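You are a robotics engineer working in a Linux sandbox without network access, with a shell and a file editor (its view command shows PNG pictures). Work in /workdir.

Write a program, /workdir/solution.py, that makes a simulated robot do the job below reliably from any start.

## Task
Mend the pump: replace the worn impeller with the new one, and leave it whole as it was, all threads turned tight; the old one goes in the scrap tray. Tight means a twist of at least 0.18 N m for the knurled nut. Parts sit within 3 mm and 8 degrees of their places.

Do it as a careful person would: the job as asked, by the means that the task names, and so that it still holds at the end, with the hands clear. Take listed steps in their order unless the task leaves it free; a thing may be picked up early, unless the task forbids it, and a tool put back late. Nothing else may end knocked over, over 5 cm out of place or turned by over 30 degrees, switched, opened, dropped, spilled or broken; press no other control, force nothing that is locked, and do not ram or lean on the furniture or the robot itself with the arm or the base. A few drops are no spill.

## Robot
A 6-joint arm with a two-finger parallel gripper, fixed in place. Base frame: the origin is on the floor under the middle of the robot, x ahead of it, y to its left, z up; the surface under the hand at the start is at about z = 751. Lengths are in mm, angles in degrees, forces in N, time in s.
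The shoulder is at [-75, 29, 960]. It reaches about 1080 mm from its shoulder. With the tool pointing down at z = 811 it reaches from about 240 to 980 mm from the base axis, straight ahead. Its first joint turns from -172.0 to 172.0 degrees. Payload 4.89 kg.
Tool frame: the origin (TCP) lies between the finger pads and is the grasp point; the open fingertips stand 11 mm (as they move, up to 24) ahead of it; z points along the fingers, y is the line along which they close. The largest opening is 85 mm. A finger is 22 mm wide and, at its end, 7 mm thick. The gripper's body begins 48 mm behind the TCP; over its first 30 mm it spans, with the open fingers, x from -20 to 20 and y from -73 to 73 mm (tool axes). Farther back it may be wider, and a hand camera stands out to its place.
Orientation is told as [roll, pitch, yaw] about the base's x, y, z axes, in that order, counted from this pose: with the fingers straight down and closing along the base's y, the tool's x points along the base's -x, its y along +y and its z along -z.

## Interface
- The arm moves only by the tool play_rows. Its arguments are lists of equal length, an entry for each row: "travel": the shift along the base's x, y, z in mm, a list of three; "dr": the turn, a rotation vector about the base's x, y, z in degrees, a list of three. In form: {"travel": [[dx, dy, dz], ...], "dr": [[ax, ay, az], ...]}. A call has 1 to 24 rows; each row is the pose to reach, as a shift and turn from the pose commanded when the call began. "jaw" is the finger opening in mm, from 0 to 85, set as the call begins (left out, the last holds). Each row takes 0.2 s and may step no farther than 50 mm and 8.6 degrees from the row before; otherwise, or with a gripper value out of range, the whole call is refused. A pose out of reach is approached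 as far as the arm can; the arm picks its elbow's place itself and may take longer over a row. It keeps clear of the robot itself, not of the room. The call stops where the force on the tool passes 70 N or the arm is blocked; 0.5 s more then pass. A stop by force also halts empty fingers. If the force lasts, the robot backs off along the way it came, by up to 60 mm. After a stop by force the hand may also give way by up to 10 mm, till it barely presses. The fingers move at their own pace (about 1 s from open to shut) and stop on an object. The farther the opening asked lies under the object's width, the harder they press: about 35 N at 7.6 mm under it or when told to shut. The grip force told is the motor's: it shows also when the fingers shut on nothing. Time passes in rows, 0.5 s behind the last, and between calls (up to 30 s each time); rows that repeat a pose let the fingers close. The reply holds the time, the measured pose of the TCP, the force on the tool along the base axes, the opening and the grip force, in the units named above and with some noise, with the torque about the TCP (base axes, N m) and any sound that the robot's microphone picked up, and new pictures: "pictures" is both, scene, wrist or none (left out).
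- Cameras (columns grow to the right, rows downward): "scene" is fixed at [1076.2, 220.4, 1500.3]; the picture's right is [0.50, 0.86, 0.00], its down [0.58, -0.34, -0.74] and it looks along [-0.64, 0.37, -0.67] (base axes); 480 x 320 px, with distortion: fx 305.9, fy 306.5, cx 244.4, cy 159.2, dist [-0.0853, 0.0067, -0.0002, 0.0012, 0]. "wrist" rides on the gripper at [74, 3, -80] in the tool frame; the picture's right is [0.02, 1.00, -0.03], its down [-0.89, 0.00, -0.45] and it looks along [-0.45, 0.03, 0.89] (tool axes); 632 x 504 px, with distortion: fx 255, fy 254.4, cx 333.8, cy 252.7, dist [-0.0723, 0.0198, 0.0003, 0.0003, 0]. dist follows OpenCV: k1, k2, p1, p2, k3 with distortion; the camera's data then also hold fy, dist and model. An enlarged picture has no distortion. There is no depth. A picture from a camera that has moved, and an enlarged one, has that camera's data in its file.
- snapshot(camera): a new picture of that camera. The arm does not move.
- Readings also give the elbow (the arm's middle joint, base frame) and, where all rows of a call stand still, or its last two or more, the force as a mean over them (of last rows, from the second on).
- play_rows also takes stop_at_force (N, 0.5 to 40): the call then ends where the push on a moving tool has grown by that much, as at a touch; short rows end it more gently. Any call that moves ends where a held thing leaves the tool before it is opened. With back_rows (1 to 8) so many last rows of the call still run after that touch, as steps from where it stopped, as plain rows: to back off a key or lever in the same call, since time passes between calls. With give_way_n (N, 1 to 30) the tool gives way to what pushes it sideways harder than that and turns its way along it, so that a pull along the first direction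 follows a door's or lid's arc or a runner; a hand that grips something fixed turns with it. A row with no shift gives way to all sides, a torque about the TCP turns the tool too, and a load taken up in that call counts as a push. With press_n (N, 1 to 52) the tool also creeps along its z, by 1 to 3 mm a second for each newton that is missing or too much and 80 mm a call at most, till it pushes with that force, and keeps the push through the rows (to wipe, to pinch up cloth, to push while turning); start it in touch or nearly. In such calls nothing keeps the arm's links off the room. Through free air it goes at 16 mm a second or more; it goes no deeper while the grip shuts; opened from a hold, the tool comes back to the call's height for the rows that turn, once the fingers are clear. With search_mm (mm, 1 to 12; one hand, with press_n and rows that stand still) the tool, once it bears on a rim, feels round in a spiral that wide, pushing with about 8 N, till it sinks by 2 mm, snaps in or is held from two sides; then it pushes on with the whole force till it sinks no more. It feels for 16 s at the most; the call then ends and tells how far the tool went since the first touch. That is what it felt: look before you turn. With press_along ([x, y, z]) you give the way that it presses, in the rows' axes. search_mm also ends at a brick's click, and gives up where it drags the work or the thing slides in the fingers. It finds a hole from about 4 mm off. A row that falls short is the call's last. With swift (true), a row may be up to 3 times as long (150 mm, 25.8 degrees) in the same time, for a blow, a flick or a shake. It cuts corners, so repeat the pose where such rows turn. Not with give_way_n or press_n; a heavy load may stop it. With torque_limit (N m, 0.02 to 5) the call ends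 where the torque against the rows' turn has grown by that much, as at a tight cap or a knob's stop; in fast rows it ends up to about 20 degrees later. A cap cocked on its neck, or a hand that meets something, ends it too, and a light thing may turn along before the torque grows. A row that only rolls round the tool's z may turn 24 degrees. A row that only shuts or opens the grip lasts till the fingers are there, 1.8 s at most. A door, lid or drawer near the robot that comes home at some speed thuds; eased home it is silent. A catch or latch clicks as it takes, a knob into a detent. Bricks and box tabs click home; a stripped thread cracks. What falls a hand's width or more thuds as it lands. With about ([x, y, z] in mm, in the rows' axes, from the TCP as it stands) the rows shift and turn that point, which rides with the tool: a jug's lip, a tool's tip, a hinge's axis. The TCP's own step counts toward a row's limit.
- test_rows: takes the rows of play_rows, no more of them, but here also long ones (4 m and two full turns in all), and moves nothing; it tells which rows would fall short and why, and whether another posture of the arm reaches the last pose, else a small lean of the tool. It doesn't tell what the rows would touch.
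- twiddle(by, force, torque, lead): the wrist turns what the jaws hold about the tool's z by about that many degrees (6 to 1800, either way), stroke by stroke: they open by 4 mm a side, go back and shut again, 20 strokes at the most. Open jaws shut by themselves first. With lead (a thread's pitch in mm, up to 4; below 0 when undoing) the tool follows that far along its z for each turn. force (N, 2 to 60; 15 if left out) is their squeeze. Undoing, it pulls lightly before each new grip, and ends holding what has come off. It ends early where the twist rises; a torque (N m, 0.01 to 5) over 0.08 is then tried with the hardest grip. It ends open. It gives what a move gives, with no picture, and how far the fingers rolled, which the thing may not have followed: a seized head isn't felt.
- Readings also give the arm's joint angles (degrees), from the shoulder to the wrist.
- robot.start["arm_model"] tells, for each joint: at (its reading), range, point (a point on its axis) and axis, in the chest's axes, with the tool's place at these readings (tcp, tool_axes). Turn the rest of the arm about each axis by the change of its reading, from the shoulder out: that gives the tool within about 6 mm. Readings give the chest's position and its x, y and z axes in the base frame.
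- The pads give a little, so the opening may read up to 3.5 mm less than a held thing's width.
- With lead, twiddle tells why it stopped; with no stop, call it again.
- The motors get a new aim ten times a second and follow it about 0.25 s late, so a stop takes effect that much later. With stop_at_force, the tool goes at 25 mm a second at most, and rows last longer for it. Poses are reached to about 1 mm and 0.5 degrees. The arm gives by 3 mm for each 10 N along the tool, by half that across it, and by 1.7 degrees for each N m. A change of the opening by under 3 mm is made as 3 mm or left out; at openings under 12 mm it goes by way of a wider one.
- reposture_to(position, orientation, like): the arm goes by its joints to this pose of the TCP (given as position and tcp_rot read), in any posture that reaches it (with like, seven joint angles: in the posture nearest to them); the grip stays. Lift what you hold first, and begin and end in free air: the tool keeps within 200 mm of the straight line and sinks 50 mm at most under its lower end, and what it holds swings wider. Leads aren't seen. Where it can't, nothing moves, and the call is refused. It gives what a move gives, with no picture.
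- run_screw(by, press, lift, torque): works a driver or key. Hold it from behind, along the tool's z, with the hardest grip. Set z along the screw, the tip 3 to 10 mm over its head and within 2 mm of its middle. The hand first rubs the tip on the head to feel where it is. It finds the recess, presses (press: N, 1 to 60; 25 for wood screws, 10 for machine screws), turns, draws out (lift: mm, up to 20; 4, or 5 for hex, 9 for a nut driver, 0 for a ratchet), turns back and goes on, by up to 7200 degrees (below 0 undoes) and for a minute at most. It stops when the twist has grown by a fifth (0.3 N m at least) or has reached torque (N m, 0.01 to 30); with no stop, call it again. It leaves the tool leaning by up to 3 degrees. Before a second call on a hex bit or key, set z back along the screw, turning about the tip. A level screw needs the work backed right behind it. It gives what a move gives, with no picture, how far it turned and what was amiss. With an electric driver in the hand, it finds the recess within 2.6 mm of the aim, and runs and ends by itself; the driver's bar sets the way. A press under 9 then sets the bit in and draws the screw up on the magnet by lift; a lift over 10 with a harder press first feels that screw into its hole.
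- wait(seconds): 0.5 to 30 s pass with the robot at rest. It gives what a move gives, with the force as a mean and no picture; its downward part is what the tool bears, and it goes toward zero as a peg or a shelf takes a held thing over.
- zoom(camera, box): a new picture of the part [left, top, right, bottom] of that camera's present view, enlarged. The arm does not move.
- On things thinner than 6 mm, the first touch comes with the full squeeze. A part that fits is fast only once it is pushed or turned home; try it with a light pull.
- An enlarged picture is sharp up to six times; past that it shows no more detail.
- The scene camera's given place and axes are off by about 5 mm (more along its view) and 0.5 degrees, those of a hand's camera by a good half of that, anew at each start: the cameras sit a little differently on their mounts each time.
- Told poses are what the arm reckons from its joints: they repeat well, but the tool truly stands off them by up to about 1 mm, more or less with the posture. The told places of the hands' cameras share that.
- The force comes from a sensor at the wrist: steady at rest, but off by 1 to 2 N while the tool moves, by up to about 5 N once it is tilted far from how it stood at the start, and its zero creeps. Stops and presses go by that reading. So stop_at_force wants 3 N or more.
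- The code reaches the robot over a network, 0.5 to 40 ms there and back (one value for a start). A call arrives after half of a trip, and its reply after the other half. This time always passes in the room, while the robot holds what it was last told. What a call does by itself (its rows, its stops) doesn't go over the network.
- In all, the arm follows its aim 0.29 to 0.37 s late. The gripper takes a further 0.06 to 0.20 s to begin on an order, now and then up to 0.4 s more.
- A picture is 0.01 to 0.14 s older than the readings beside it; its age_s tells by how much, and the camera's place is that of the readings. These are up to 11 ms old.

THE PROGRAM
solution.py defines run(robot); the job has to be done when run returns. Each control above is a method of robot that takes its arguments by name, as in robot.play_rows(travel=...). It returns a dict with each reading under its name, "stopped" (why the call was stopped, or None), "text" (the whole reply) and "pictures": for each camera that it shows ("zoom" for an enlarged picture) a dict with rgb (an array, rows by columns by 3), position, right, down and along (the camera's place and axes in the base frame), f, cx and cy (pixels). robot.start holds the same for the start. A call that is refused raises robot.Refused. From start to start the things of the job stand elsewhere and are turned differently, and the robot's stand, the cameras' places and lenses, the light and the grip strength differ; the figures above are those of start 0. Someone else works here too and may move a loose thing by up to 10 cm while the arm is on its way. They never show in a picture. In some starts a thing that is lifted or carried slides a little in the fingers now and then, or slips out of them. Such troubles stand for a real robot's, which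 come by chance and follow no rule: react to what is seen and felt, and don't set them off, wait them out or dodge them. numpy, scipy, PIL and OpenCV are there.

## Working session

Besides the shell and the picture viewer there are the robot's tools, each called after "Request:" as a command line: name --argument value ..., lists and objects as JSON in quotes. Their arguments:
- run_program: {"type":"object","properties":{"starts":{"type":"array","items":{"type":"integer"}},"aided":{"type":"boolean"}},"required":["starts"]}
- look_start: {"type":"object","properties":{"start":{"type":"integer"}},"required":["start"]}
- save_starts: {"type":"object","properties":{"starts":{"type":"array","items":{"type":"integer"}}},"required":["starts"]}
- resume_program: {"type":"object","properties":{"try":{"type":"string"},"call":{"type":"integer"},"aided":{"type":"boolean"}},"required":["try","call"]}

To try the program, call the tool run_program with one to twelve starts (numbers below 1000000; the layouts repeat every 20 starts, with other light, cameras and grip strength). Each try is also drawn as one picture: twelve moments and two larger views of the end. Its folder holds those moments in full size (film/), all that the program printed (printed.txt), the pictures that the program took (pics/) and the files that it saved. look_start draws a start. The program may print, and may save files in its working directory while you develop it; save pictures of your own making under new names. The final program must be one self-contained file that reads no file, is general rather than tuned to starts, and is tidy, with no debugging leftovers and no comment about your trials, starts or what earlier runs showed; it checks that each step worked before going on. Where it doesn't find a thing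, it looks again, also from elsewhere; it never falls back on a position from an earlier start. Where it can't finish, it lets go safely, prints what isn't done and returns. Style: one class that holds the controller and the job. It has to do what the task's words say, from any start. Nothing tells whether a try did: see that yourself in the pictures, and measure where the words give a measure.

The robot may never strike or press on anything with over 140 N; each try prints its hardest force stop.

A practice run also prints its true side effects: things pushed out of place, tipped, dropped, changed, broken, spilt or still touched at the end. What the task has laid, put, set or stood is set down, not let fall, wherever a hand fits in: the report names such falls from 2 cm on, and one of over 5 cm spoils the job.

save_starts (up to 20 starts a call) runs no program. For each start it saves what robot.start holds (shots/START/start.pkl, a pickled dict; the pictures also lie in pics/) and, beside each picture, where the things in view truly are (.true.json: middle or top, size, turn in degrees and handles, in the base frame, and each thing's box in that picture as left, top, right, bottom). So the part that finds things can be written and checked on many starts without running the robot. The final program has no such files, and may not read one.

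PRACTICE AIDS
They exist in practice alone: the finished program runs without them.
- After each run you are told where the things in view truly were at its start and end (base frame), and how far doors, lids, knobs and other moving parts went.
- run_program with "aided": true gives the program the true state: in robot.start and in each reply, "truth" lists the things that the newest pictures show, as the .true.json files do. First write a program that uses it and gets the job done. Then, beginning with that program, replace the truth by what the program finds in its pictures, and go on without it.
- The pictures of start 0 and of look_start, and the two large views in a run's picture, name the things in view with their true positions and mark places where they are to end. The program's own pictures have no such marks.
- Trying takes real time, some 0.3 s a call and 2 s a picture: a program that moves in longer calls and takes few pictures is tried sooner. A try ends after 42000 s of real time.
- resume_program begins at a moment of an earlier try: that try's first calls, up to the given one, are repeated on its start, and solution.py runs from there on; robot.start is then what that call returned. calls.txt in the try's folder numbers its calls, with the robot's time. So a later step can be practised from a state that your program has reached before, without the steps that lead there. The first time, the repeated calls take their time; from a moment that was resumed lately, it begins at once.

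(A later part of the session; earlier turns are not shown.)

```bash
cd /workdir && ls && ls runs | tail -30 && wc -l src/*.py && cat dev/build.sh && cat dev/ev.sh
```

```text
__pycache__
dev
pics
runs
shots
solution.py
src
start0
019_start103
019_start104
019_start105
019_start106
019_start107
019_start108
019_start109
019_start110
019_start111
020_start110
021_start60
021_start64
021_start66
021_start69
021_start72
021_start73
021_start75
021_start76
022_start112
022_start113
022_start114
022_start115
022_start116
022_start117
022_start118
022_start119
022_start120
022_start121
022_start122
022_start72
   15 src/00_head.py
   96 src/10_geometry.py
  219 src/20_models.py
  347 src/30_vision.py
 1019 src/40_job.py
 1696 total
#!/bin/bash
# build.sh final | dev [extra files]
cd /workdir; cat src/*.py > solution.py
if [ "$1" != final ]; then shift; cat dev/wrap.py "$@" >> solution.py; fi
python3 -m py_compile solution.py && wc -l solution.py
#!/bin/bash
# ev.sh run start [from-pattern] [n]
grep -n -E "^(INJECT|> attempt|< identify|< choose_grip|< sight |< check_hold|! |< free_spot)|stopped in|out of reach|sound" /workdir/runs/$1_start$2/log.txt | sed -E 's/ +/ /g; s/; the commanded pose is now the measured one//; s/ Tz [-0-9.]+//' | sed -n "/${3:-INJECT}/,\$p" | head -${4:-40} | cut -c1-${5:-230}
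```

```bash
cd /workdir && cat src/00_head.py src/10_geometry.py src/20_models.py
```

```text
"""Replaces a sump pump's worn impeller.

The three knurled nuts and the cover are taken off and laid on the table, the worn impeller goes
into the scrap tray, the new one is pressed onto the square shaft, and cover and nuts go back on.
Every part is found, and measured again in the fingers, by fitting a model of its edges to the
wrist camera's pictures. Lengths are in mm, angles in degrees, forces in N and twists in N m.
"""
from itertools import product
from types import SimpleNamespace

import cv2
import numpy as np
from scipy.optimize import least_squares
from scipy.spatial.transform import Rotation

# ---------------------------------------------------------------- poses (4 x 4, mm and degrees)

UP = np.array([0.0, 0.0, 1.0])
FINGERS_DOWN = np.diag([-1.0, 1.0, -1.0])


def frame(rotation=np.eye(3), position=(0, 0, 0)):
    pose = np.eye(4)
    pose[:3, :3], pose[:3, 3] = rotation, position
    return pose


def rotation(vector):
    return Rotation.from_rotvec(vector, degrees=True).as_matrix()


def rotation_vector(matrix):
    return Rotation.from_matrix(matrix).as_rotvec(degrees=True)


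def upright(position, yaw=0.0):
    return frame(rotation(yaw * UP), position)


def pointing_down(position, yaw, lean=0.0):
    """A pose of the tool; a positive lean, about the line along which it closes, raises the camera."""
    return frame(rotation(yaw * UP) @ FINGERS_DOWN @ rotation((0, lean, 0)), position)


def shifted(pose, shift):
    return frame(pose[:3, :3], pose[:3, 3] + shift)


def backed(tool, distance):
    return shifted(tool, -distance * tool[:3, 2])


def nudged(pose, step):
    """The pose shifted by step[:3] and turned about its own origin by step[3:6]."""
    return frame(rotation(step[3:6]) @ pose[:3, :3], pose[:3, 3] + step[:3])


def glide(start, goal, step):
    """Poses on the straight way to a goal, at most step mm and 8 degrees apart."""
    change = np.append(goal[:3, 3] - start[:3, 3], rotation_vector(goal[:3, :3] @ start[:3, :3].T))
    count = int(np.ceil(max(np.linalg.norm(change[:3]) / step, np.linalg.norm(change[3:]) / 8, 1)))
    return [nudged(start, change * (row + 1) / count) for row in range(count)]


def apply(pose, points):
    return np.asarray(points) @ pose[:3, :3].T + pose[:3, 3]


def unit(vectors):
    return vectors / np.maximum(np.linalg.norm(vectors, axis=-1, keepdims=True), 1e-9)


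def heading(yaw):
    yaw = np.radians(yaw)
    return np.stack([np.cos(yaw), np.sin(yaw), np.zeros_like(yaw)], -1)


def bearing(vector):
    return float(np.degrees(np.arctan2(vector[1], vector[0])))


def wrapped(angle, period=360.0):
    return (angle + period / 2) % period - period / 2


def tilt_of(pose):
    return float(np.degrees(np.arccos(np.clip(pose[2, 2], -1, 1))))


def levelled(pose, within):
    """The pose stood exactly upright, if it is nearly so."""
    return upright(pose[:3, 3], bearing(pose[:3, 0])) if tilt_of(pose) < within else pose


def level_distance(a, b):
    return np.linalg.norm(np.asarray(a)[..., :2] - np.asarray(b)[..., :2], axis=-1)


def all_attitudes(spacing):
    """Attitudes whose z axes point every way, about spacing degrees apart, with y level."""
    return [rotation(azimuth * UP) @ rotation((0, tilt, 0)) for tilt in range(0, 181, spacing)
            for azimuth in np.linspace(0, 360, int(360 / spacing * np.sin(np.radians(tilt))) + 1, endpoint=False)]


def disc_grid(centre, radius, step, rises=(0,)):
    """Points of level grids, at some heights over the centre, that lie within the radius of it."""
    ticks = np.arange(-(radius // step), radius // step + 1) * step
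    points = np.stack(np.meshgrid(ticks, ticks, rises), -1).reshape(-1, 3)
    return centre + points[np.hypot(points[:, 0], points[:, 1]) <= radius]


# ---------------------------------------------------------------- shapes
# The pump and its parts share one scale, which is measured; these are their sizes at scale 1.
# A part's origin is the middle of its underside, the pump's the middle of its housing's rim.

STUDS = 60 * heading(np.array([90.0, 210.0, 330.0]))
STUD_TOP = 20.2
HOUSING_RADIUS = 51.1
HOUSING_HEIGHT = 109.4
OUTLET_BEARING = 20.0
PLATE = 5.0
KNOB_RADIUS, KNOB_TOP = 21.0, 28.4
NUT_RADIUS, NUT_COLLAR, NUT_TOP = 12.8, 4.6, 16.15
THREAD_PITCH, THREAD_LENGTH = 1.0, 7.0
DISC_RADIUS, VANE_TOP, HUB_RADIUS, HUB_TOP = 38.25, 10.55, 10.3, 28.6
SHAFT_FOOT, SHAFT_LENGTH = -17.0, 21.0
ROUGH_TABLE_HEIGHT, BOARD_THICKNESS, TRAY_FLOOR, TRAY_RIM = 751.0, 9.0, 4.0, 22.0


def fingertip(gap):
    """How far the fingertips stand ahead of the TCP at this opening."""
    return np.sqrt(56.8 ** 2 - (gap / 2 - 5.4) ** 2) - 32.7


def hand_boxes(gap):
    """Opposite corners of boxes round the fingers, their links and the body, in the tool's frame."""
    half, tip = gap / 2, fingertip(gap)
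    boxes = np.array([((-12, half - 0.3, tip - 40), (12, half + 8, tip)),
                      ((-8, half + 5, tip - 45), (8, half + 16, tip - 8)),
                      ((-20, half + 2, -70), (20, max(half + 32, 62), tip - 42)),
                      ((-40, 0, -150), (40, 45, -58))])
    return np.concatenate([boxes, boxes * (1, -1, 1)])


def hand_points(gap):
    """Points all over the hand, its camera and the space that its fingertips shut on, in the tool's frame."""
    tip = fingertip(gap)
    boxes = [*hand_boxes(gap), ((40, -22, -120), (100, 22, -62)), ((-72, -22, -130), (-40, 22, -62)),
             ((-10, -0.35 * gap, tip - 20), (10, 0.35 * gap, tip))]
    shares = np.array(list(product(np.linspace(0, 1, 4), repeat=3)))
    return np.concatenate([low + shares * np.subtract(high, low) for low, high in boxes])


def circle(radius, z, count, centre=(0, 0)):
    angles = (np.arange(count) + 0.5) * 360 / count
    return radius * heading(angles) + (centre[0], centre[1], z), heading(angles + 90)


def line(start, end, count):
    start, end = np.asarray(start, float), np.asarray(end, float)
    shares = (np.arange(count)[:, None] + 0.5) / count
    return start + shares * (end - start), np.tile(unit(end - start), (count, 1))


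def make_model(curves, solids=(), scale=1.0, flanked=False):
    """Edge points with their tangents, and the cylinders (x, y, radius, bottom, top) that may hide them."""
    points, tangents = (np.concatenate(column) for column in zip(*curves))
    return SimpleNamespace(points=points * scale, tangents=tangents, solids=np.array(solids) * scale, flanked=flanked)


def seen_from(model, eye):
    """The model with the outlines that its cylinders' flanks show to an eye."""
    if not model.flanked:
        return model
    curves = [(model.points, model.tangents)]
    for (x, y, radius, bottom, top), side in product(model.solids, (1, -1)):
        angle = np.degrees(np.arccos(radius / max(level_distance(eye, (x, y)), radius)))
        foot = (x, y, 0) + radius * heading(bearing(eye - (x, y, 0)) + side * angle)
        count = int((top - bottom) * np.hypot(*unit(eye)[:2]) * 10 / model.solids[0, 2])
        curves.append(line(foot + bottom * UP, foot + top * UP, count))
    return make_model(curves, model.solids)


def lathe_model(solids, holes, scale, details=()):
    """A part as seen from any side: cylinders (radius, bottom, top) and the mouths (radius, z) of its holes."""
    rims = [(radius, z) for radius, *ends in solids for z in ends] + holes
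    curves = [circle(radius, z, int(10 + 26 * radius / solids[0][0])) for radius, z in rims]
    return make_model([*curves, *details], [(0, 0, *solid) for solid in solids], scale, flanked=True)


def nut_outline(scale):
    ridges = [line(foot, foot + 8.6 * UP, 2) for foot in circle(NUT_RADIUS, 6.5, 30)[0]]
    solids = [(NUT_RADIUS, NUT_COLLAR, NUT_TOP), (7.6, 0, NUT_COLLAR)]
    return lathe_model(solids, [(4.0, 0), (3.05, NUT_TOP)], scale, ridges)


def impeller_outline(scale):
    return lathe_model([(DISC_RADIUS, 0, 2.6), (HUB_RADIUS, 2.6, HUB_TOP - 0.7)], [(4.6, 0), (4.6, HUB_TOP)], scale)


def cover_outline(scale):
    return lathe_model([(HOUSING_RADIUS, 0, PLATE), (KNOB_RADIUS, PLATE, KNOB_TOP)], [], scale)


def nut_model(scale):
    curves = [circle(NUT_RADIUS, NUT_TOP, 44), circle(3.05, NUT_TOP, 20), circle(NUT_RADIUS, NUT_COLLAR, 36)]
    return make_model(curves, [(0, 0, NUT_RADIUS, NUT_COLLAR, NUT_TOP)], scale)


def bore_edges():
    corners = 4.13 * np.sqrt(2) * heading(45.0 + 90 * np.arange(5)) + HUB_TOP * UP
    return [line(a, b, 7) for a, b in zip(corners, corners[1:])]


def impeller_model(scale):
    def vane(shares, yaw):
        return (10.5 + 26.5 * shares[:, None]) * heading(yaw - 0.7 + 31.8 * shares) + VANE_TOP * UP

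    curves = [circle(DISC_RADIUS, 2.6, 56), circle(HUB_RADIUS, HUB_TOP - 0.7, 20), *bore_edges()]
    shares = np.linspace(0.1, 0.92, 6)
    for yaw in range(0, 360, 45):
        points = vane(shares, yaw)
        along = unit(vane(shares + 0.01, yaw) - points)
        curves += [(points + side * np.cross(along, UP), along) for side in (1.05, -1.05)]
    return make_model(curves, [(0, 0, HUB_RADIUS, 0, HUB_TOP - 0.7), (0, 0, DISC_RADIUS, 0, 2.6)], scale)


def cover_shape():
    curves = [circle(HOUSING_RADIUS, PLATE, 90), circle(KNOB_RADIUS, KNOB_TOP, 24)]
    solids = [(0, 0, HOUSING_RADIUS, 0, PLATE), (0, 0, KNOB_RADIUS, 0, KNOB_TOP)]
    return curves, solids + [(x, y, 10.8, 0, PLATE) for x, y, _ in STUDS]


def cover_model(scale):
    curves, solids = cover_shape()
    for stud in STUDS:
        curves += [circle(10.8, PLATE, 24, stud), circle(3.64, PLATE, 10, stud)]
    return make_model(curves, solids, scale)


def closed_pump_model(scale, lifts):
    """The pump with its cover on; lifts tells how far each nut is off its seat (None: no nut)."""
    curves, solids = cover_shape()
    for stud, lift in zip(STUDS, lifts):
        if lift is None:
            curves += [circle(10.8, PLATE, 30, stud), circle(1.9, STUD_TOP, 8, stud)]
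            solids.append((stud[0], stud[1], 3, 0, STUD_TOP))
        else:
            top = PLATE + lift + NUT_TOP
            curves += [circle(NUT_RADIUS, top, 36, stud), circle(3.05, top, 16, stud)]
            solids.append((stud[0], stud[1], NUT_RADIUS, 0, top))
    return make_model(curves, solids, scale)


def open_pump_model(scale):
    curves = [circle(radius, 0, 44) for radius in (HOUSING_RADIUS, 47.85, 44.4, 42.6)]
    for stud in STUDS:
        curves += [circle(9.85, 0, 30, stud), circle(1.9, STUD_TOP, 8, stud)]
    return make_model(curves, [(x, y, 3, -1, STUD_TOP) for x, y, _ in STUDS], scale)


def stud_model(scale, towards_eye):
    """The outline of one stud above the cover, as seen from a direction."""
    side = 2.85 * unit(np.cross(towards_eye, UP))
    flanks = [line(s + (PLATE + 1) * UP, s + (STUD_TOP - 1.5) * UP, 12) for s in (side, -side)]
    return make_model([circle(1.9, STUD_TOP, 16), circle(2.85, STUD_TOP - 1.0, 16), *flanks], (), scale)


def make_part(name, kind, scale):
    """A part: its models, the share and the evidence that show it is there, its grips and its state."""
    model, outline, share, proof, period, grip_yaws = {
        "nut": (nut_model, nut_outline, 0.42, 35, 0, range(0, 360, 15)),
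        "cover": (cover_model, cover_outline, 0.31, 21, 120, range(30, 360, 60)),
        "impeller": (impeller_model, impeller_outline, 0.31, 22, 90, range(0, 360, 45))}[kind]
    radius, top, width, pinch, depth = scale * np.array({
        "nut": (NUT_RADIUS, NUT_TOP, 2 * NUT_RADIUS, 10.4, 7.9),
        "cover": (71.0, KNOB_TOP, 2 * KNOB_RADIUS, 20.0, 8.5),
        "impeller": (DISC_RADIUS, HUB_TOP, 2 * HUB_RADIUS, 20.4, 8.4)}[kind])
    return SimpleNamespace(name=name, kind=kind, model=model(scale), outline=outline(scale), share=share, proof=proof,
                           period=period, grip_yaws=grip_yaws, radius=radius, top=top, width=width, pinch=pinch,
                           depth=depth, pose=None, on_pump=True, astray=False, lift=0.0, failed_grips=[])


def lost(part, trouble):
    """Notes that a part, unless it is fast on the pump, has to be searched for. Returns the error."""
    part.astray = not part.on_pump
    return RuntimeError(f"the {part.name} {trouble}")


def middle_of(part, pose):
    return apply(pose, part.top / 2 * UP)


def turned_like(part, pose):
    """Of the poses in which a part looks the same, the one that is turned most as the part last was."""
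    if part.pose is None or not part.period:
        return pose
    turn = bearing(part.pose[:3, 0]) - bearing(pose[:3, 0])
    return pose @ upright((0, 0, 0), turn - wrapped(turn, part.period))


def heights_of(part, pose):
    """The heights of the part's lowest and highest points at a pose."""
    heights = apply(pose, np.vstack([part.model.points, part.outline.points]))[:, 2]
    return heights.min(), heights.max()


def above(level, tool, gap):
    """The tool's pose, raised as far as is needed to keep its fingertips above a level."""
    tips = list(product((-11, 11), (-gap / 2 - 15, gap / 2 + 15), [fingertip(gap)]))
    return shifted(tool, max(level - apply(tool, tips)[:, 2].min(), 0) * UP)


def grip_on(part, pose, yaw, lean=0.0, roll=0.0, aside=0.0):
    """The tool's pose when it pinches a part; yaw, lean and roll count in the part's frame."""
    turned = frame(rotation(yaw * UP) @ rotation((roll, 0, 0)), part.pinch * UP) @ pointing_down((0, 0, 0), 0, lean)
    grip = turned @ frame(position=(aside, 0, part.depth - fingertip(part.width)))
    if part.kind != "nut":
        grip = above(part.pinch - part.depth, grip, part.width)
    return above(heights_of(part, pose)[0] + 2, pose @ grip, part.width)


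def rim_grip(part, pose, yaw, side):
    """The tool's pose, slanting in from outside, when it pinches the rim of a disc by its faces."""
    outward = bearing(pose[:3, :3] @ heading(yaw))
    attitude = rotation(outward * UP) @ rotation((0, 55, 0)) @ rotation(90 * side * UP) @ FINGERS_DOWN
    tips = (part.outline.solids[0, 2] - 13) * heading(yaw) + 3.5 * UP
    return backed(frame(attitude, apply(pose, tips)), fingertip(0))
```

```bash
cd /workdir && cat src/30_vision.py
```

```text
# ---------------------------------------------------------------- pictures


def make_view(picture, tool=None, gap=None):
    """A picture freed of distortion, with its camera and the directions of its edges."""
    focal = np.array([picture["f"], picture.get("fy", picture["f"])])
    centre = np.array([picture["cx"], picture["cy"]]) - 0.5
    rgb = np.ascontiguousarray(picture["rgb"], dtype=np.float32)
    if picture.get("dist") is not None:
        lens = np.array([[focal[0], 0, centre[0]], [0, focal[1], centre[1]], [0, 0, 1]])
        maps = cv2.initUndistortRectifyMap(lens, np.asarray(picture["dist"], float), None, lens,
                                           rgb.shape[1::-1], cv2.CV_32FC1)
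        rgb = cv2.remap(rgb, *maps, cv2.INTER_LINEAR, borderMode=cv2.BORDER_REPLICATE)
    axes = Rotation.from_matrix(np.column_stack([picture[k] for k in ("right", "down", "along")]))
    smooth = np.log(cv2.GaussianBlur(rgb, (0, 0), 0.9) + 40)
    dx, dy = (cv2.Scharr(smooth, -1, *order, scale=1 / 32) for order in ((1, 0), (0, 1)))
    xx, yy, xy = (dx * dx).mean(-1), (dy * dy).mean(-1), (dx * dy).mean(-1)
    return SimpleNamespace(rgb=rgb, camera=frame(axes.as_matrix(), picture["position"]), focal=focal,
                           centre=centre, tool=tool, gap=gap, screens=[],
                           edges=np.dstack([xx - yy, 2 * xy, xx + yy]),
                           grain=float(6 * np.percentile(xx + yy, 35) + 2e-5))


def altered(view, **changes):
    return SimpleNamespace(**{**vars(view), **changes})


def remounted(view, error):
    """The view with its camera shifted and turned on its bracket."""
    return altered(view, camera=view.tool @ nudged(np.linalg.inv(view.tool) @ view.camera, error))


def project(view, points):
    local = (np.asarray(points) - view.camera[:3, 3]) @ view.camera[:3, :3]
    return local[..., :2] / np.maximum(local[..., 2:], 1.0) * view.focal + view.centre


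def pixels_per_mm(view, point):
    return view.focal[0] / max((point - view.camera[:3, 3]) @ view.camera[:3, 2], 1.0)


def in_picture(view, pixels, margin=2):
    return np.all((pixels > margin) & (pixels < np.array(view.rgb.shape[1::-1]) - 1 - margin), axis=-1)


def sample(image, columns, rows):
    """Values of an image at a 2-D array of places; zero outside it."""
    return cv2.remap(image, columns.astype(np.float32), rows.astype(np.float32), cv2.INTER_LINEAR)


def crosses_slab(start, step, low, high):
    """The stretch of start + t * step that lies between two bounds."""
    step = np.where(np.abs(step) < 1e-9, 1e-9, step)
    a, b = (low - start) / step, (high - start) / step
    return np.minimum(a, b), np.maximum(a, b)


def behind_solids(points, eye, solids):
    """Which points an upright cylinder (x, y, radius, bottom, top) hides from the eye."""
    hidden = np.zeros(len(points), bool)
    step = eye - points
    square = np.maximum((step[:, :2] ** 2).sum(1), 1e-9)
    for x, y, radius, bottom, top in solids:
        offset = points[:, :2] - (x, y)
        nearest = -(offset * step[:, :2]).sum(1) / square
        reach = nearest ** 2 - ((offset ** 2).sum(1) - (radius - 0.3) ** 2) / square
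        half = np.sqrt(np.maximum(reach, 0))
        enter, leave = crosses_slab(points[:, 2], step[:, 2], bottom + 0.3, top - 0.3)
        hidden |= np.maximum(np.maximum(enter, nearest - half), 0) < np.minimum(leave, nearest + half)
    return hidden


def behind_hand(view, points):
    """Which points the gripper, or the part that it holds, hides."""
    hidden = np.zeros(len(points), bool)
    if view.tool is None:
        return hidden
    to_tool = np.linalg.inv(view.tool)
    start = apply(to_tool, points)
    step = apply(to_tool, view.camera[:3, 3]) - start
    for low, high in hand_boxes(view.gap):
        enter, leave = crosses_slab(start, step, low, high)
        hidden |= np.maximum(enter.max(1), 0) < np.minimum(leave.min(1), 1)
    for pose, solids in view.screens:
        to_screen = np.linalg.inv(pose)
        hidden |= behind_solids(apply(to_screen, points), apply(to_screen, view.camera[:3, 3]), solids)
    return hidden


def seen_in(view, model, pose):
    return seen_from(model, apply(np.linalg.inv(pose), view.camera[:3, 3]))


def shown(view, points):
    """Which points lie in the picture and clear of the hand."""
    flat = points.reshape(-1, 3)
    return (in_picture(view, project(view, flat)) & ~behind_hand(view, flat)).reshape(points.shape[:-1])


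def visible(view, model, pose):
    """Which of the model's edge points the view shows at this pose."""
    eye = apply(np.linalg.inv(pose), view.camera[:3, 3])
    return shown(view, apply(pose, model.points)) & ~behind_solids(model.points, eye, model.solids)


def edge_directions(view, blur=0.0):
    """Doubled edge directions as vectors of length up to one, spread over blur pixels."""
    field = view.edges / (view.edges[..., 2:] + view.grain)
    if blur > 0.5:
        field = cv2.GaussianBlur(field, (0, 0), blur)
        field = field / (0.75 * field[..., 2:] + 0.25)
    return np.ascontiguousarray(field[..., :2])


def match(view, field, model, attitude, places):
    """How well the picture's edges run along the model's (-1 to 1), for each of many places."""
    eye = (view.camera[:3, 3] - places.mean(0)) @ attitude
    flanked, model = model.flanked, seen_from(model, eye)
    keep = ~behind_solids(model.points, eye, model.solids)
    to_camera = attitude.T @ view.camera[:3, :3]
    point = (model.points[keep] @ to_camera).T.astype(np.float32)
    tangent = (model.tangents[keep] @ to_camera).T.astype(np.float32)
    origins = ((places - view.camera[:3, 3]) @ view.camera[:3, :3]).astype(np.float32)
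    (fx, fy), (cx, cy) = view.focal.tolist(), view.centre.tolist()
    scores = []
    for origin in np.array_split(origins, len(origins) // 2000 + 1):
        depth = np.maximum(origin[:, 2:] + point[2], 1)
        u, v = (origin[:, :1] + point[0]) / depth, (origin[:, 1:2] + point[1]) / depth
        du, dv = tangent[0] - u * tangent[2], tangent[1] - v * tangent[2]
        seen = sample(field, u * fx + cx, v * fy + cy)
        cos, sin = np.array([dv * dv - du * du, -2 * du * dv]) / (du * du + dv * dv + 1e-9)
        agree = seen[..., 0] * cos + seen[..., 1] * sin
        one_sided = np.hypot((agree * cos).mean(1), (agree * sin).mean(1)) if flanked else 0
        scores.append(agree.mean(1) - one_sided)
    return np.concatenate(scores)


def trace_edges(view, model, pose, reach):
    """For each visible model point the nearest strong edge across it, within about reach mm.

    Returns the points' indices, the edges' pixels, their normals and their weights (0 to 1).
    """
    index = np.flatnonzero(visible(view, model, pose))
    if not len(index):
        return index, np.zeros((0, 2)), np.zeros((0, 2)), np.zeros(0)
    pixels = project(view, apply(pose, model.points[index]))
    along = unit(project(view, apply(pose, model.points[index] + 0.1 * model.tangents[index])) - pixels)
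    nx, ny = along[:, 1:], -along[:, :1]
    width = float(np.clip(reach * pixels_per_mm(view, pose[:3, 3]), 1.0, 40.0))
    steps = np.arange(-np.ceil(4 * width) - 1, np.ceil(4 * width) + 2) / 2
    seen = sample(view.edges, pixels[:, :1] + nx * steps, pixels[:, 1:] + ny * steps)
    across = np.maximum(seen[..., 0] * (nx * nx - ny * ny) + 2 * seen[..., 1] * nx * ny, 0)
    strength = cv2.GaussianBlur(np.sqrt(across), (5, 1), 1.0)
    before, here, after = strength[:, :-2], strength[:, 1:-1], strength[:, 2:]
    clear = (across / (seen[..., 2] + view.grain))[:, 1:-1] ** 2
    merit = ((here >= before) & (here > after)) * clear * np.exp(-0.5 * (steps[1:-1] / width) ** 2)
    best = np.arange(len(index)), (merit * here ** 0.3).argmax(1)
    bend = np.minimum(before[best] - 2 * here[best] + after[best], -1e-9)
    offset = steps[1:-1][best[1]] + np.clip(0.25 * (before[best] - after[best]) / bend, -0.5, 0.5)
    normals = np.hstack([nx, ny])
    return index, pixels + normals * offset[:, None], normals, merit[best]


def fit_edges(arrange, spread, reaches, start=0.0):
    """Finds the parameters x for which the (view, model, pose) triples of arrange(x) lie on edges.

    spread is how far each parameter may be expected from zero. Returns x and the share of the
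    visible model that is borne out, for each triple.
    """
    spread = np.asarray(spread, float)
    x = np.zeros(len(spread)) + start

    def misses(values, traces):
        return np.concatenate([
            ((project(view, apply(pose, model.points[index])) - edges) * normals).sum(1)
            / pixels_per_mm(view, pose[:3, 3])
            for (view, model, pose), (index, edges, normals, _) in zip(arrange(values), traces)])

    for reach in reaches:
        traces = [trace_edges(*triple, reach) for triple in arrange(x)]
        weights = np.concatenate([trace[3] for trace in traces])
        miss = misses(x, traces)
        slopes = np.column_stack([(misses(x + 1e-3 * step, traces) - miss) / 1e-3 for step in np.diag(spread)])
        change = np.zeros(len(x))
        for _ in range(6):
            weighted = slopes.T * weights / (1 + ((miss + slopes @ change) / (0.6 * reach)) ** 2) ** 2 / 0.4 ** 2
            change = -np.linalg.solve(weighted @ slopes + np.eye(len(x)), weighted @ miss + x / spread)
        x = x + change * spread
    traces = [trace_edges(*triple, reaches[-1]) for triple in arrange(x)]
    return x, [trace[3].sum() / max(len(trace[3]), 0.3 * len(model.points))
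               for trace, (_, model, _) in zip(traces, arrange(x))]


def fit_pose(view, model, pose, spread, reach):
    """Refines a pose that is off by up to reach mm. Returns it and the share of the model borne out."""
    model = seen_in(view, model, pose)
    x, shares = fit_edges(lambda step: [(view, model, nudged(pose, step))], spread,
                          [*np.geomspace(reach, 0.4, 4 + int(reach / 2)), 0.4])
    return nudged(pose, x), shares[0]


def evidence(view, model, pose):
    """About how many of the model's points are borne out, going by the direction with the fewest edges."""
    _, _, normals, weights = trace_edges(view, seen_in(view, model, pose), pose, 0.4)
    return 2 * np.linalg.eigvalsh(normals.T * (weights - 0.1) @ normals)[0]


def fit_from_afar(views, model, pose):
    """Refines a pose on views that disagree by a few mm. Returns it and its evidence in the best three."""
    def arrange(x):
        return [(view, altered(seen, points=seen.points * (1 + x[6]), solids=seen.solids * (1 + x[6])),
                 shifted(nudged(pose, x), view.camera[:3, :2] @ offset))
                for view, seen, offset in zip(views, models, x[7:].reshape(-1, 2))]

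    grid = disc_grid(0, 5, 0.8)
    fields = [edge_directions(view, 0.4 * pixels_per_mm(view, pose[:3, 3])) for view in views]
    for reach in (2.5, 1.5):
        models = [seen_in(view, model, pose) for view in views]
        offsets = [grid[match(view, field, model, pose[:3, :3], pose[:3, 3] + grid @ view.camera[:3, :3].T).argmax()]
                   for view, field in zip(views, fields)]
        x, _ = fit_edges(arrange, [6, 6, 20, 8, 8, 8, 0.02] + [1, 1] * len(views), np.geomspace(reach, 0.4, 5),
                         np.append(np.zeros(7), np.array(offsets)[:, :2]))
        found, pose = sorted(evidence(*triple) for triple in arrange(x)), nudged(pose, x)
    return pose, np.mean(found[-3:])


def likely_poses(views, model, attitudes, places, step, count, anchor=(0, 0, 0)):
    """The best few distinct poses among all attitudes, with the model's anchor at each place of a grid."""
    scores = 0
    for view in views:
        field = edge_directions(view, 0.4 * step * pixels_per_mm(view, places.mean(0)))
        scores += np.array([match(view, field, model, attitude, places - attitude @ anchor) for attitude in attitudes])
    axes, poses = np.array(attitudes)[:, :, 2], []
    while len(poses) < count and scores.max() > 0:
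        turn, place = np.unravel_index(scores.argmax(), scores.shape)
        poses.append(frame(attitudes[turn], places[place] - attitudes[turn] @ anchor))
        scores[np.ix_(axes @ axes[turn] > 0.9, np.linalg.norm(places - places[place], axis=1) < 3 * step)] = 0
    return poses


def best_fit(view, model, guess, radius, spread, yaws=(0,), rises=(0,), step=1.5):
    """Searches round a guessed pose and refines the likeliest finds. Returns a pose and its share."""
    attitudes = [guess[:3, :3] @ rotation(yaw * UP) for yaw in yaws]
    poses = likely_poses([view], model, attitudes, disc_grid(guess[:3, 3], radius, step, rises), step, 3)
    fits = [fit_pose(view, model, pose, spread, step) for pose in poses]
    return max(fits, key=lambda fit: fit[1], default=(guess, 0.0))


def glimpses(view, part, places, step):
    """Where among the places a part's middle may be, however it lies: (evidence, place), the likeliest first."""
    def poses_near(model, attitudes, grid, spacing, count):
        return likely_poses([view], model, attitudes, grid, spacing, count, part.top / 2 * UP)

    standing = [rotation(yaw * UP) for yaw in range(0, max(part.period, 1), 5)]
    guesses, spots = [(part.model, pose) for pose in poses_near(part.model, standing, places, step, 8)], []
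    for pose in poses_near(part.outline, all_attitudes(22), places, step, 60):
        spot = middle_of(part, pose)
        if len(spots) < 10 and all(level_distance(spot, other) > 6 * step for other in spots):
            spots.append(spot)
            grid = disc_grid(spot, 6 * step, step / 2)
            guesses += [(part.outline, near) for near in poses_near(part.outline, all_attitudes(15), grid, step / 2, 4)]
    poses = [fit_pose(view, model, pose, (4, 4, 12, 8, 8, 8), step)[0] for model, pose in guesses]
    return sorted(((evidence(view, part.outline, pose), middle_of(part, pose)) for pose in poses),
                  key=lambda glimpse: -glimpse[0])


def colours_at(view, points):
    """The picture's colours at a 2-D array of points; black outside it."""
    pixels = project(view, points)
    return sample(view.rgb, pixels[..., 0], pixels[..., 1])


def blueness(rgb):
    return np.clip(((rgb[..., 2] - rgb[..., 0]) / (rgb[..., 2] + rgb[..., 0] + 20) - 0.08) / 0.2, 0, 1)


def redness(rgb):
    return np.log((rgb[..., 0] + 8) / (rgb[..., 1] + 8))


def level_map(centre, half, step):
    """A square level grid of points, as a 2-D array."""
    x, y = np.meshgrid(*[np.arange(-half, half + 1, step, dtype=float)] * 2)
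    return centre + np.stack([x, y, np.zeros_like(x)], -1)


def pump_candidates(view, count):
    """Places where a view from the side shows a dark top over a blue rim, a pale body and a blue foot."""
    places = level_map((ROUGH_TABLE_HEIGHT + BOARD_THICKNESS) * UP, 1000, 8)
    towards = view.camera[:3, 3] - places
    facing = np.degrees(np.arctan2(towards[..., 1], towards[..., 0]))
    light = np.percentile(view.rgb.max(-1), 75)

    def darkness(rgb):
        return np.clip((0.62 - rgb.max(-1) / light) / 0.2, 0, 1) * (1 - blueness(rgb))

    def arc(measure, radius, z, span):
        return np.mean([measure(colours_at(view, places + radius * heading(facing + angle) + z * UP))
                        for angle in np.linspace(-span, span, 9)], 0)

    scores = np.max([arc(darkness, 36 * s, 115 * s, 160) * arc(blueness, 52 * s, 98 * s, 70)
                     * (1 - arc(blueness, 46 * s, 50 * s, 50)) * arc(blueness, 56 * s, 12 * s, 70)
                     for s in (1.0, 1.1)], 0)
    scores *= np.abs(level_distance(places, (0, 0)) - 675) < 375
    found = []
    while len(found) < count and scores.max() > 0.03:
        found.append(places[np.unravel_index(scores.argmax(), scores.shape)])
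        scores[level_distance(places, found[-1]) < 120] = 0
    return found


def looks_rusty(view, part, pose):
    """Tells the brown, worn impeller from the white, new one by how little blue it shows."""
    disc = apply(pose, circle(0.65 * part.radius, 0, 40)[0])
    return np.median(colours_at(view, disc[None])[..., 2]) < 0.43 * np.percentile(view.rgb[..., 2], 97)


def red_tray(view, centre):
    """The tray's rim (its middle, width and corners): a red square band in the level plane round centre."""
    step = 3
    points, offsets = level_map(centre, 330, step), level_map(0, 120, step)
    red = (redness(colours_at(view, points)) - np.median(redness(view.rgb)) > 0.45) & shown(view, points)
    tray, best = None, 0.5
    for width, yaw in product(range(104, 150, 4), range(0, 90, 3)):
        beyond = np.abs(offsets @ rotation(yaw * UP)).max(-1) - width / 2
        inner, outer = np.abs(beyond + 5) < 5, np.abs(beyond - 5) < 5
        scores = cv2.filter2D(red.astype(np.float32), -1, inner / inner.sum() - outer / outer.sum())
        if scores.max() > best:
            best, middle = scores.max(), points[np.unravel_index(scores.argmax(), scores.shape)]
            corners = middle + width / np.sqrt(2) * heading(yaw + 45.0 + 90 * np.arange(4))
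            tray = SimpleNamespace(middle=middle, width=width, corners=corners)
    return tray


def clutter_map(view, points, likely_bare):
    """For a level map of points: how unlike bare table each looks, from 0 to 1."""
    seen = shown(view, points)
    colour = np.log(cv2.GaussianBlur(colours_at(view, points), (0, 0), 1.0) + 10)
    light = colour.mean(-1)
    tint = colour - light[..., None]
    table = likely_bare & seen
    off_tint = np.linalg.norm(tint - np.median(tint[table], 0), axis=-1)
    off_light = np.abs(light - np.median(light[table]))
    unlike = np.maximum((off_tint - 0.035) / 0.05, (off_light - 0.45) / 0.4)
    return np.where(seen, np.clip(unlike, 0, 1), 0.5).astype(np.float32)
```

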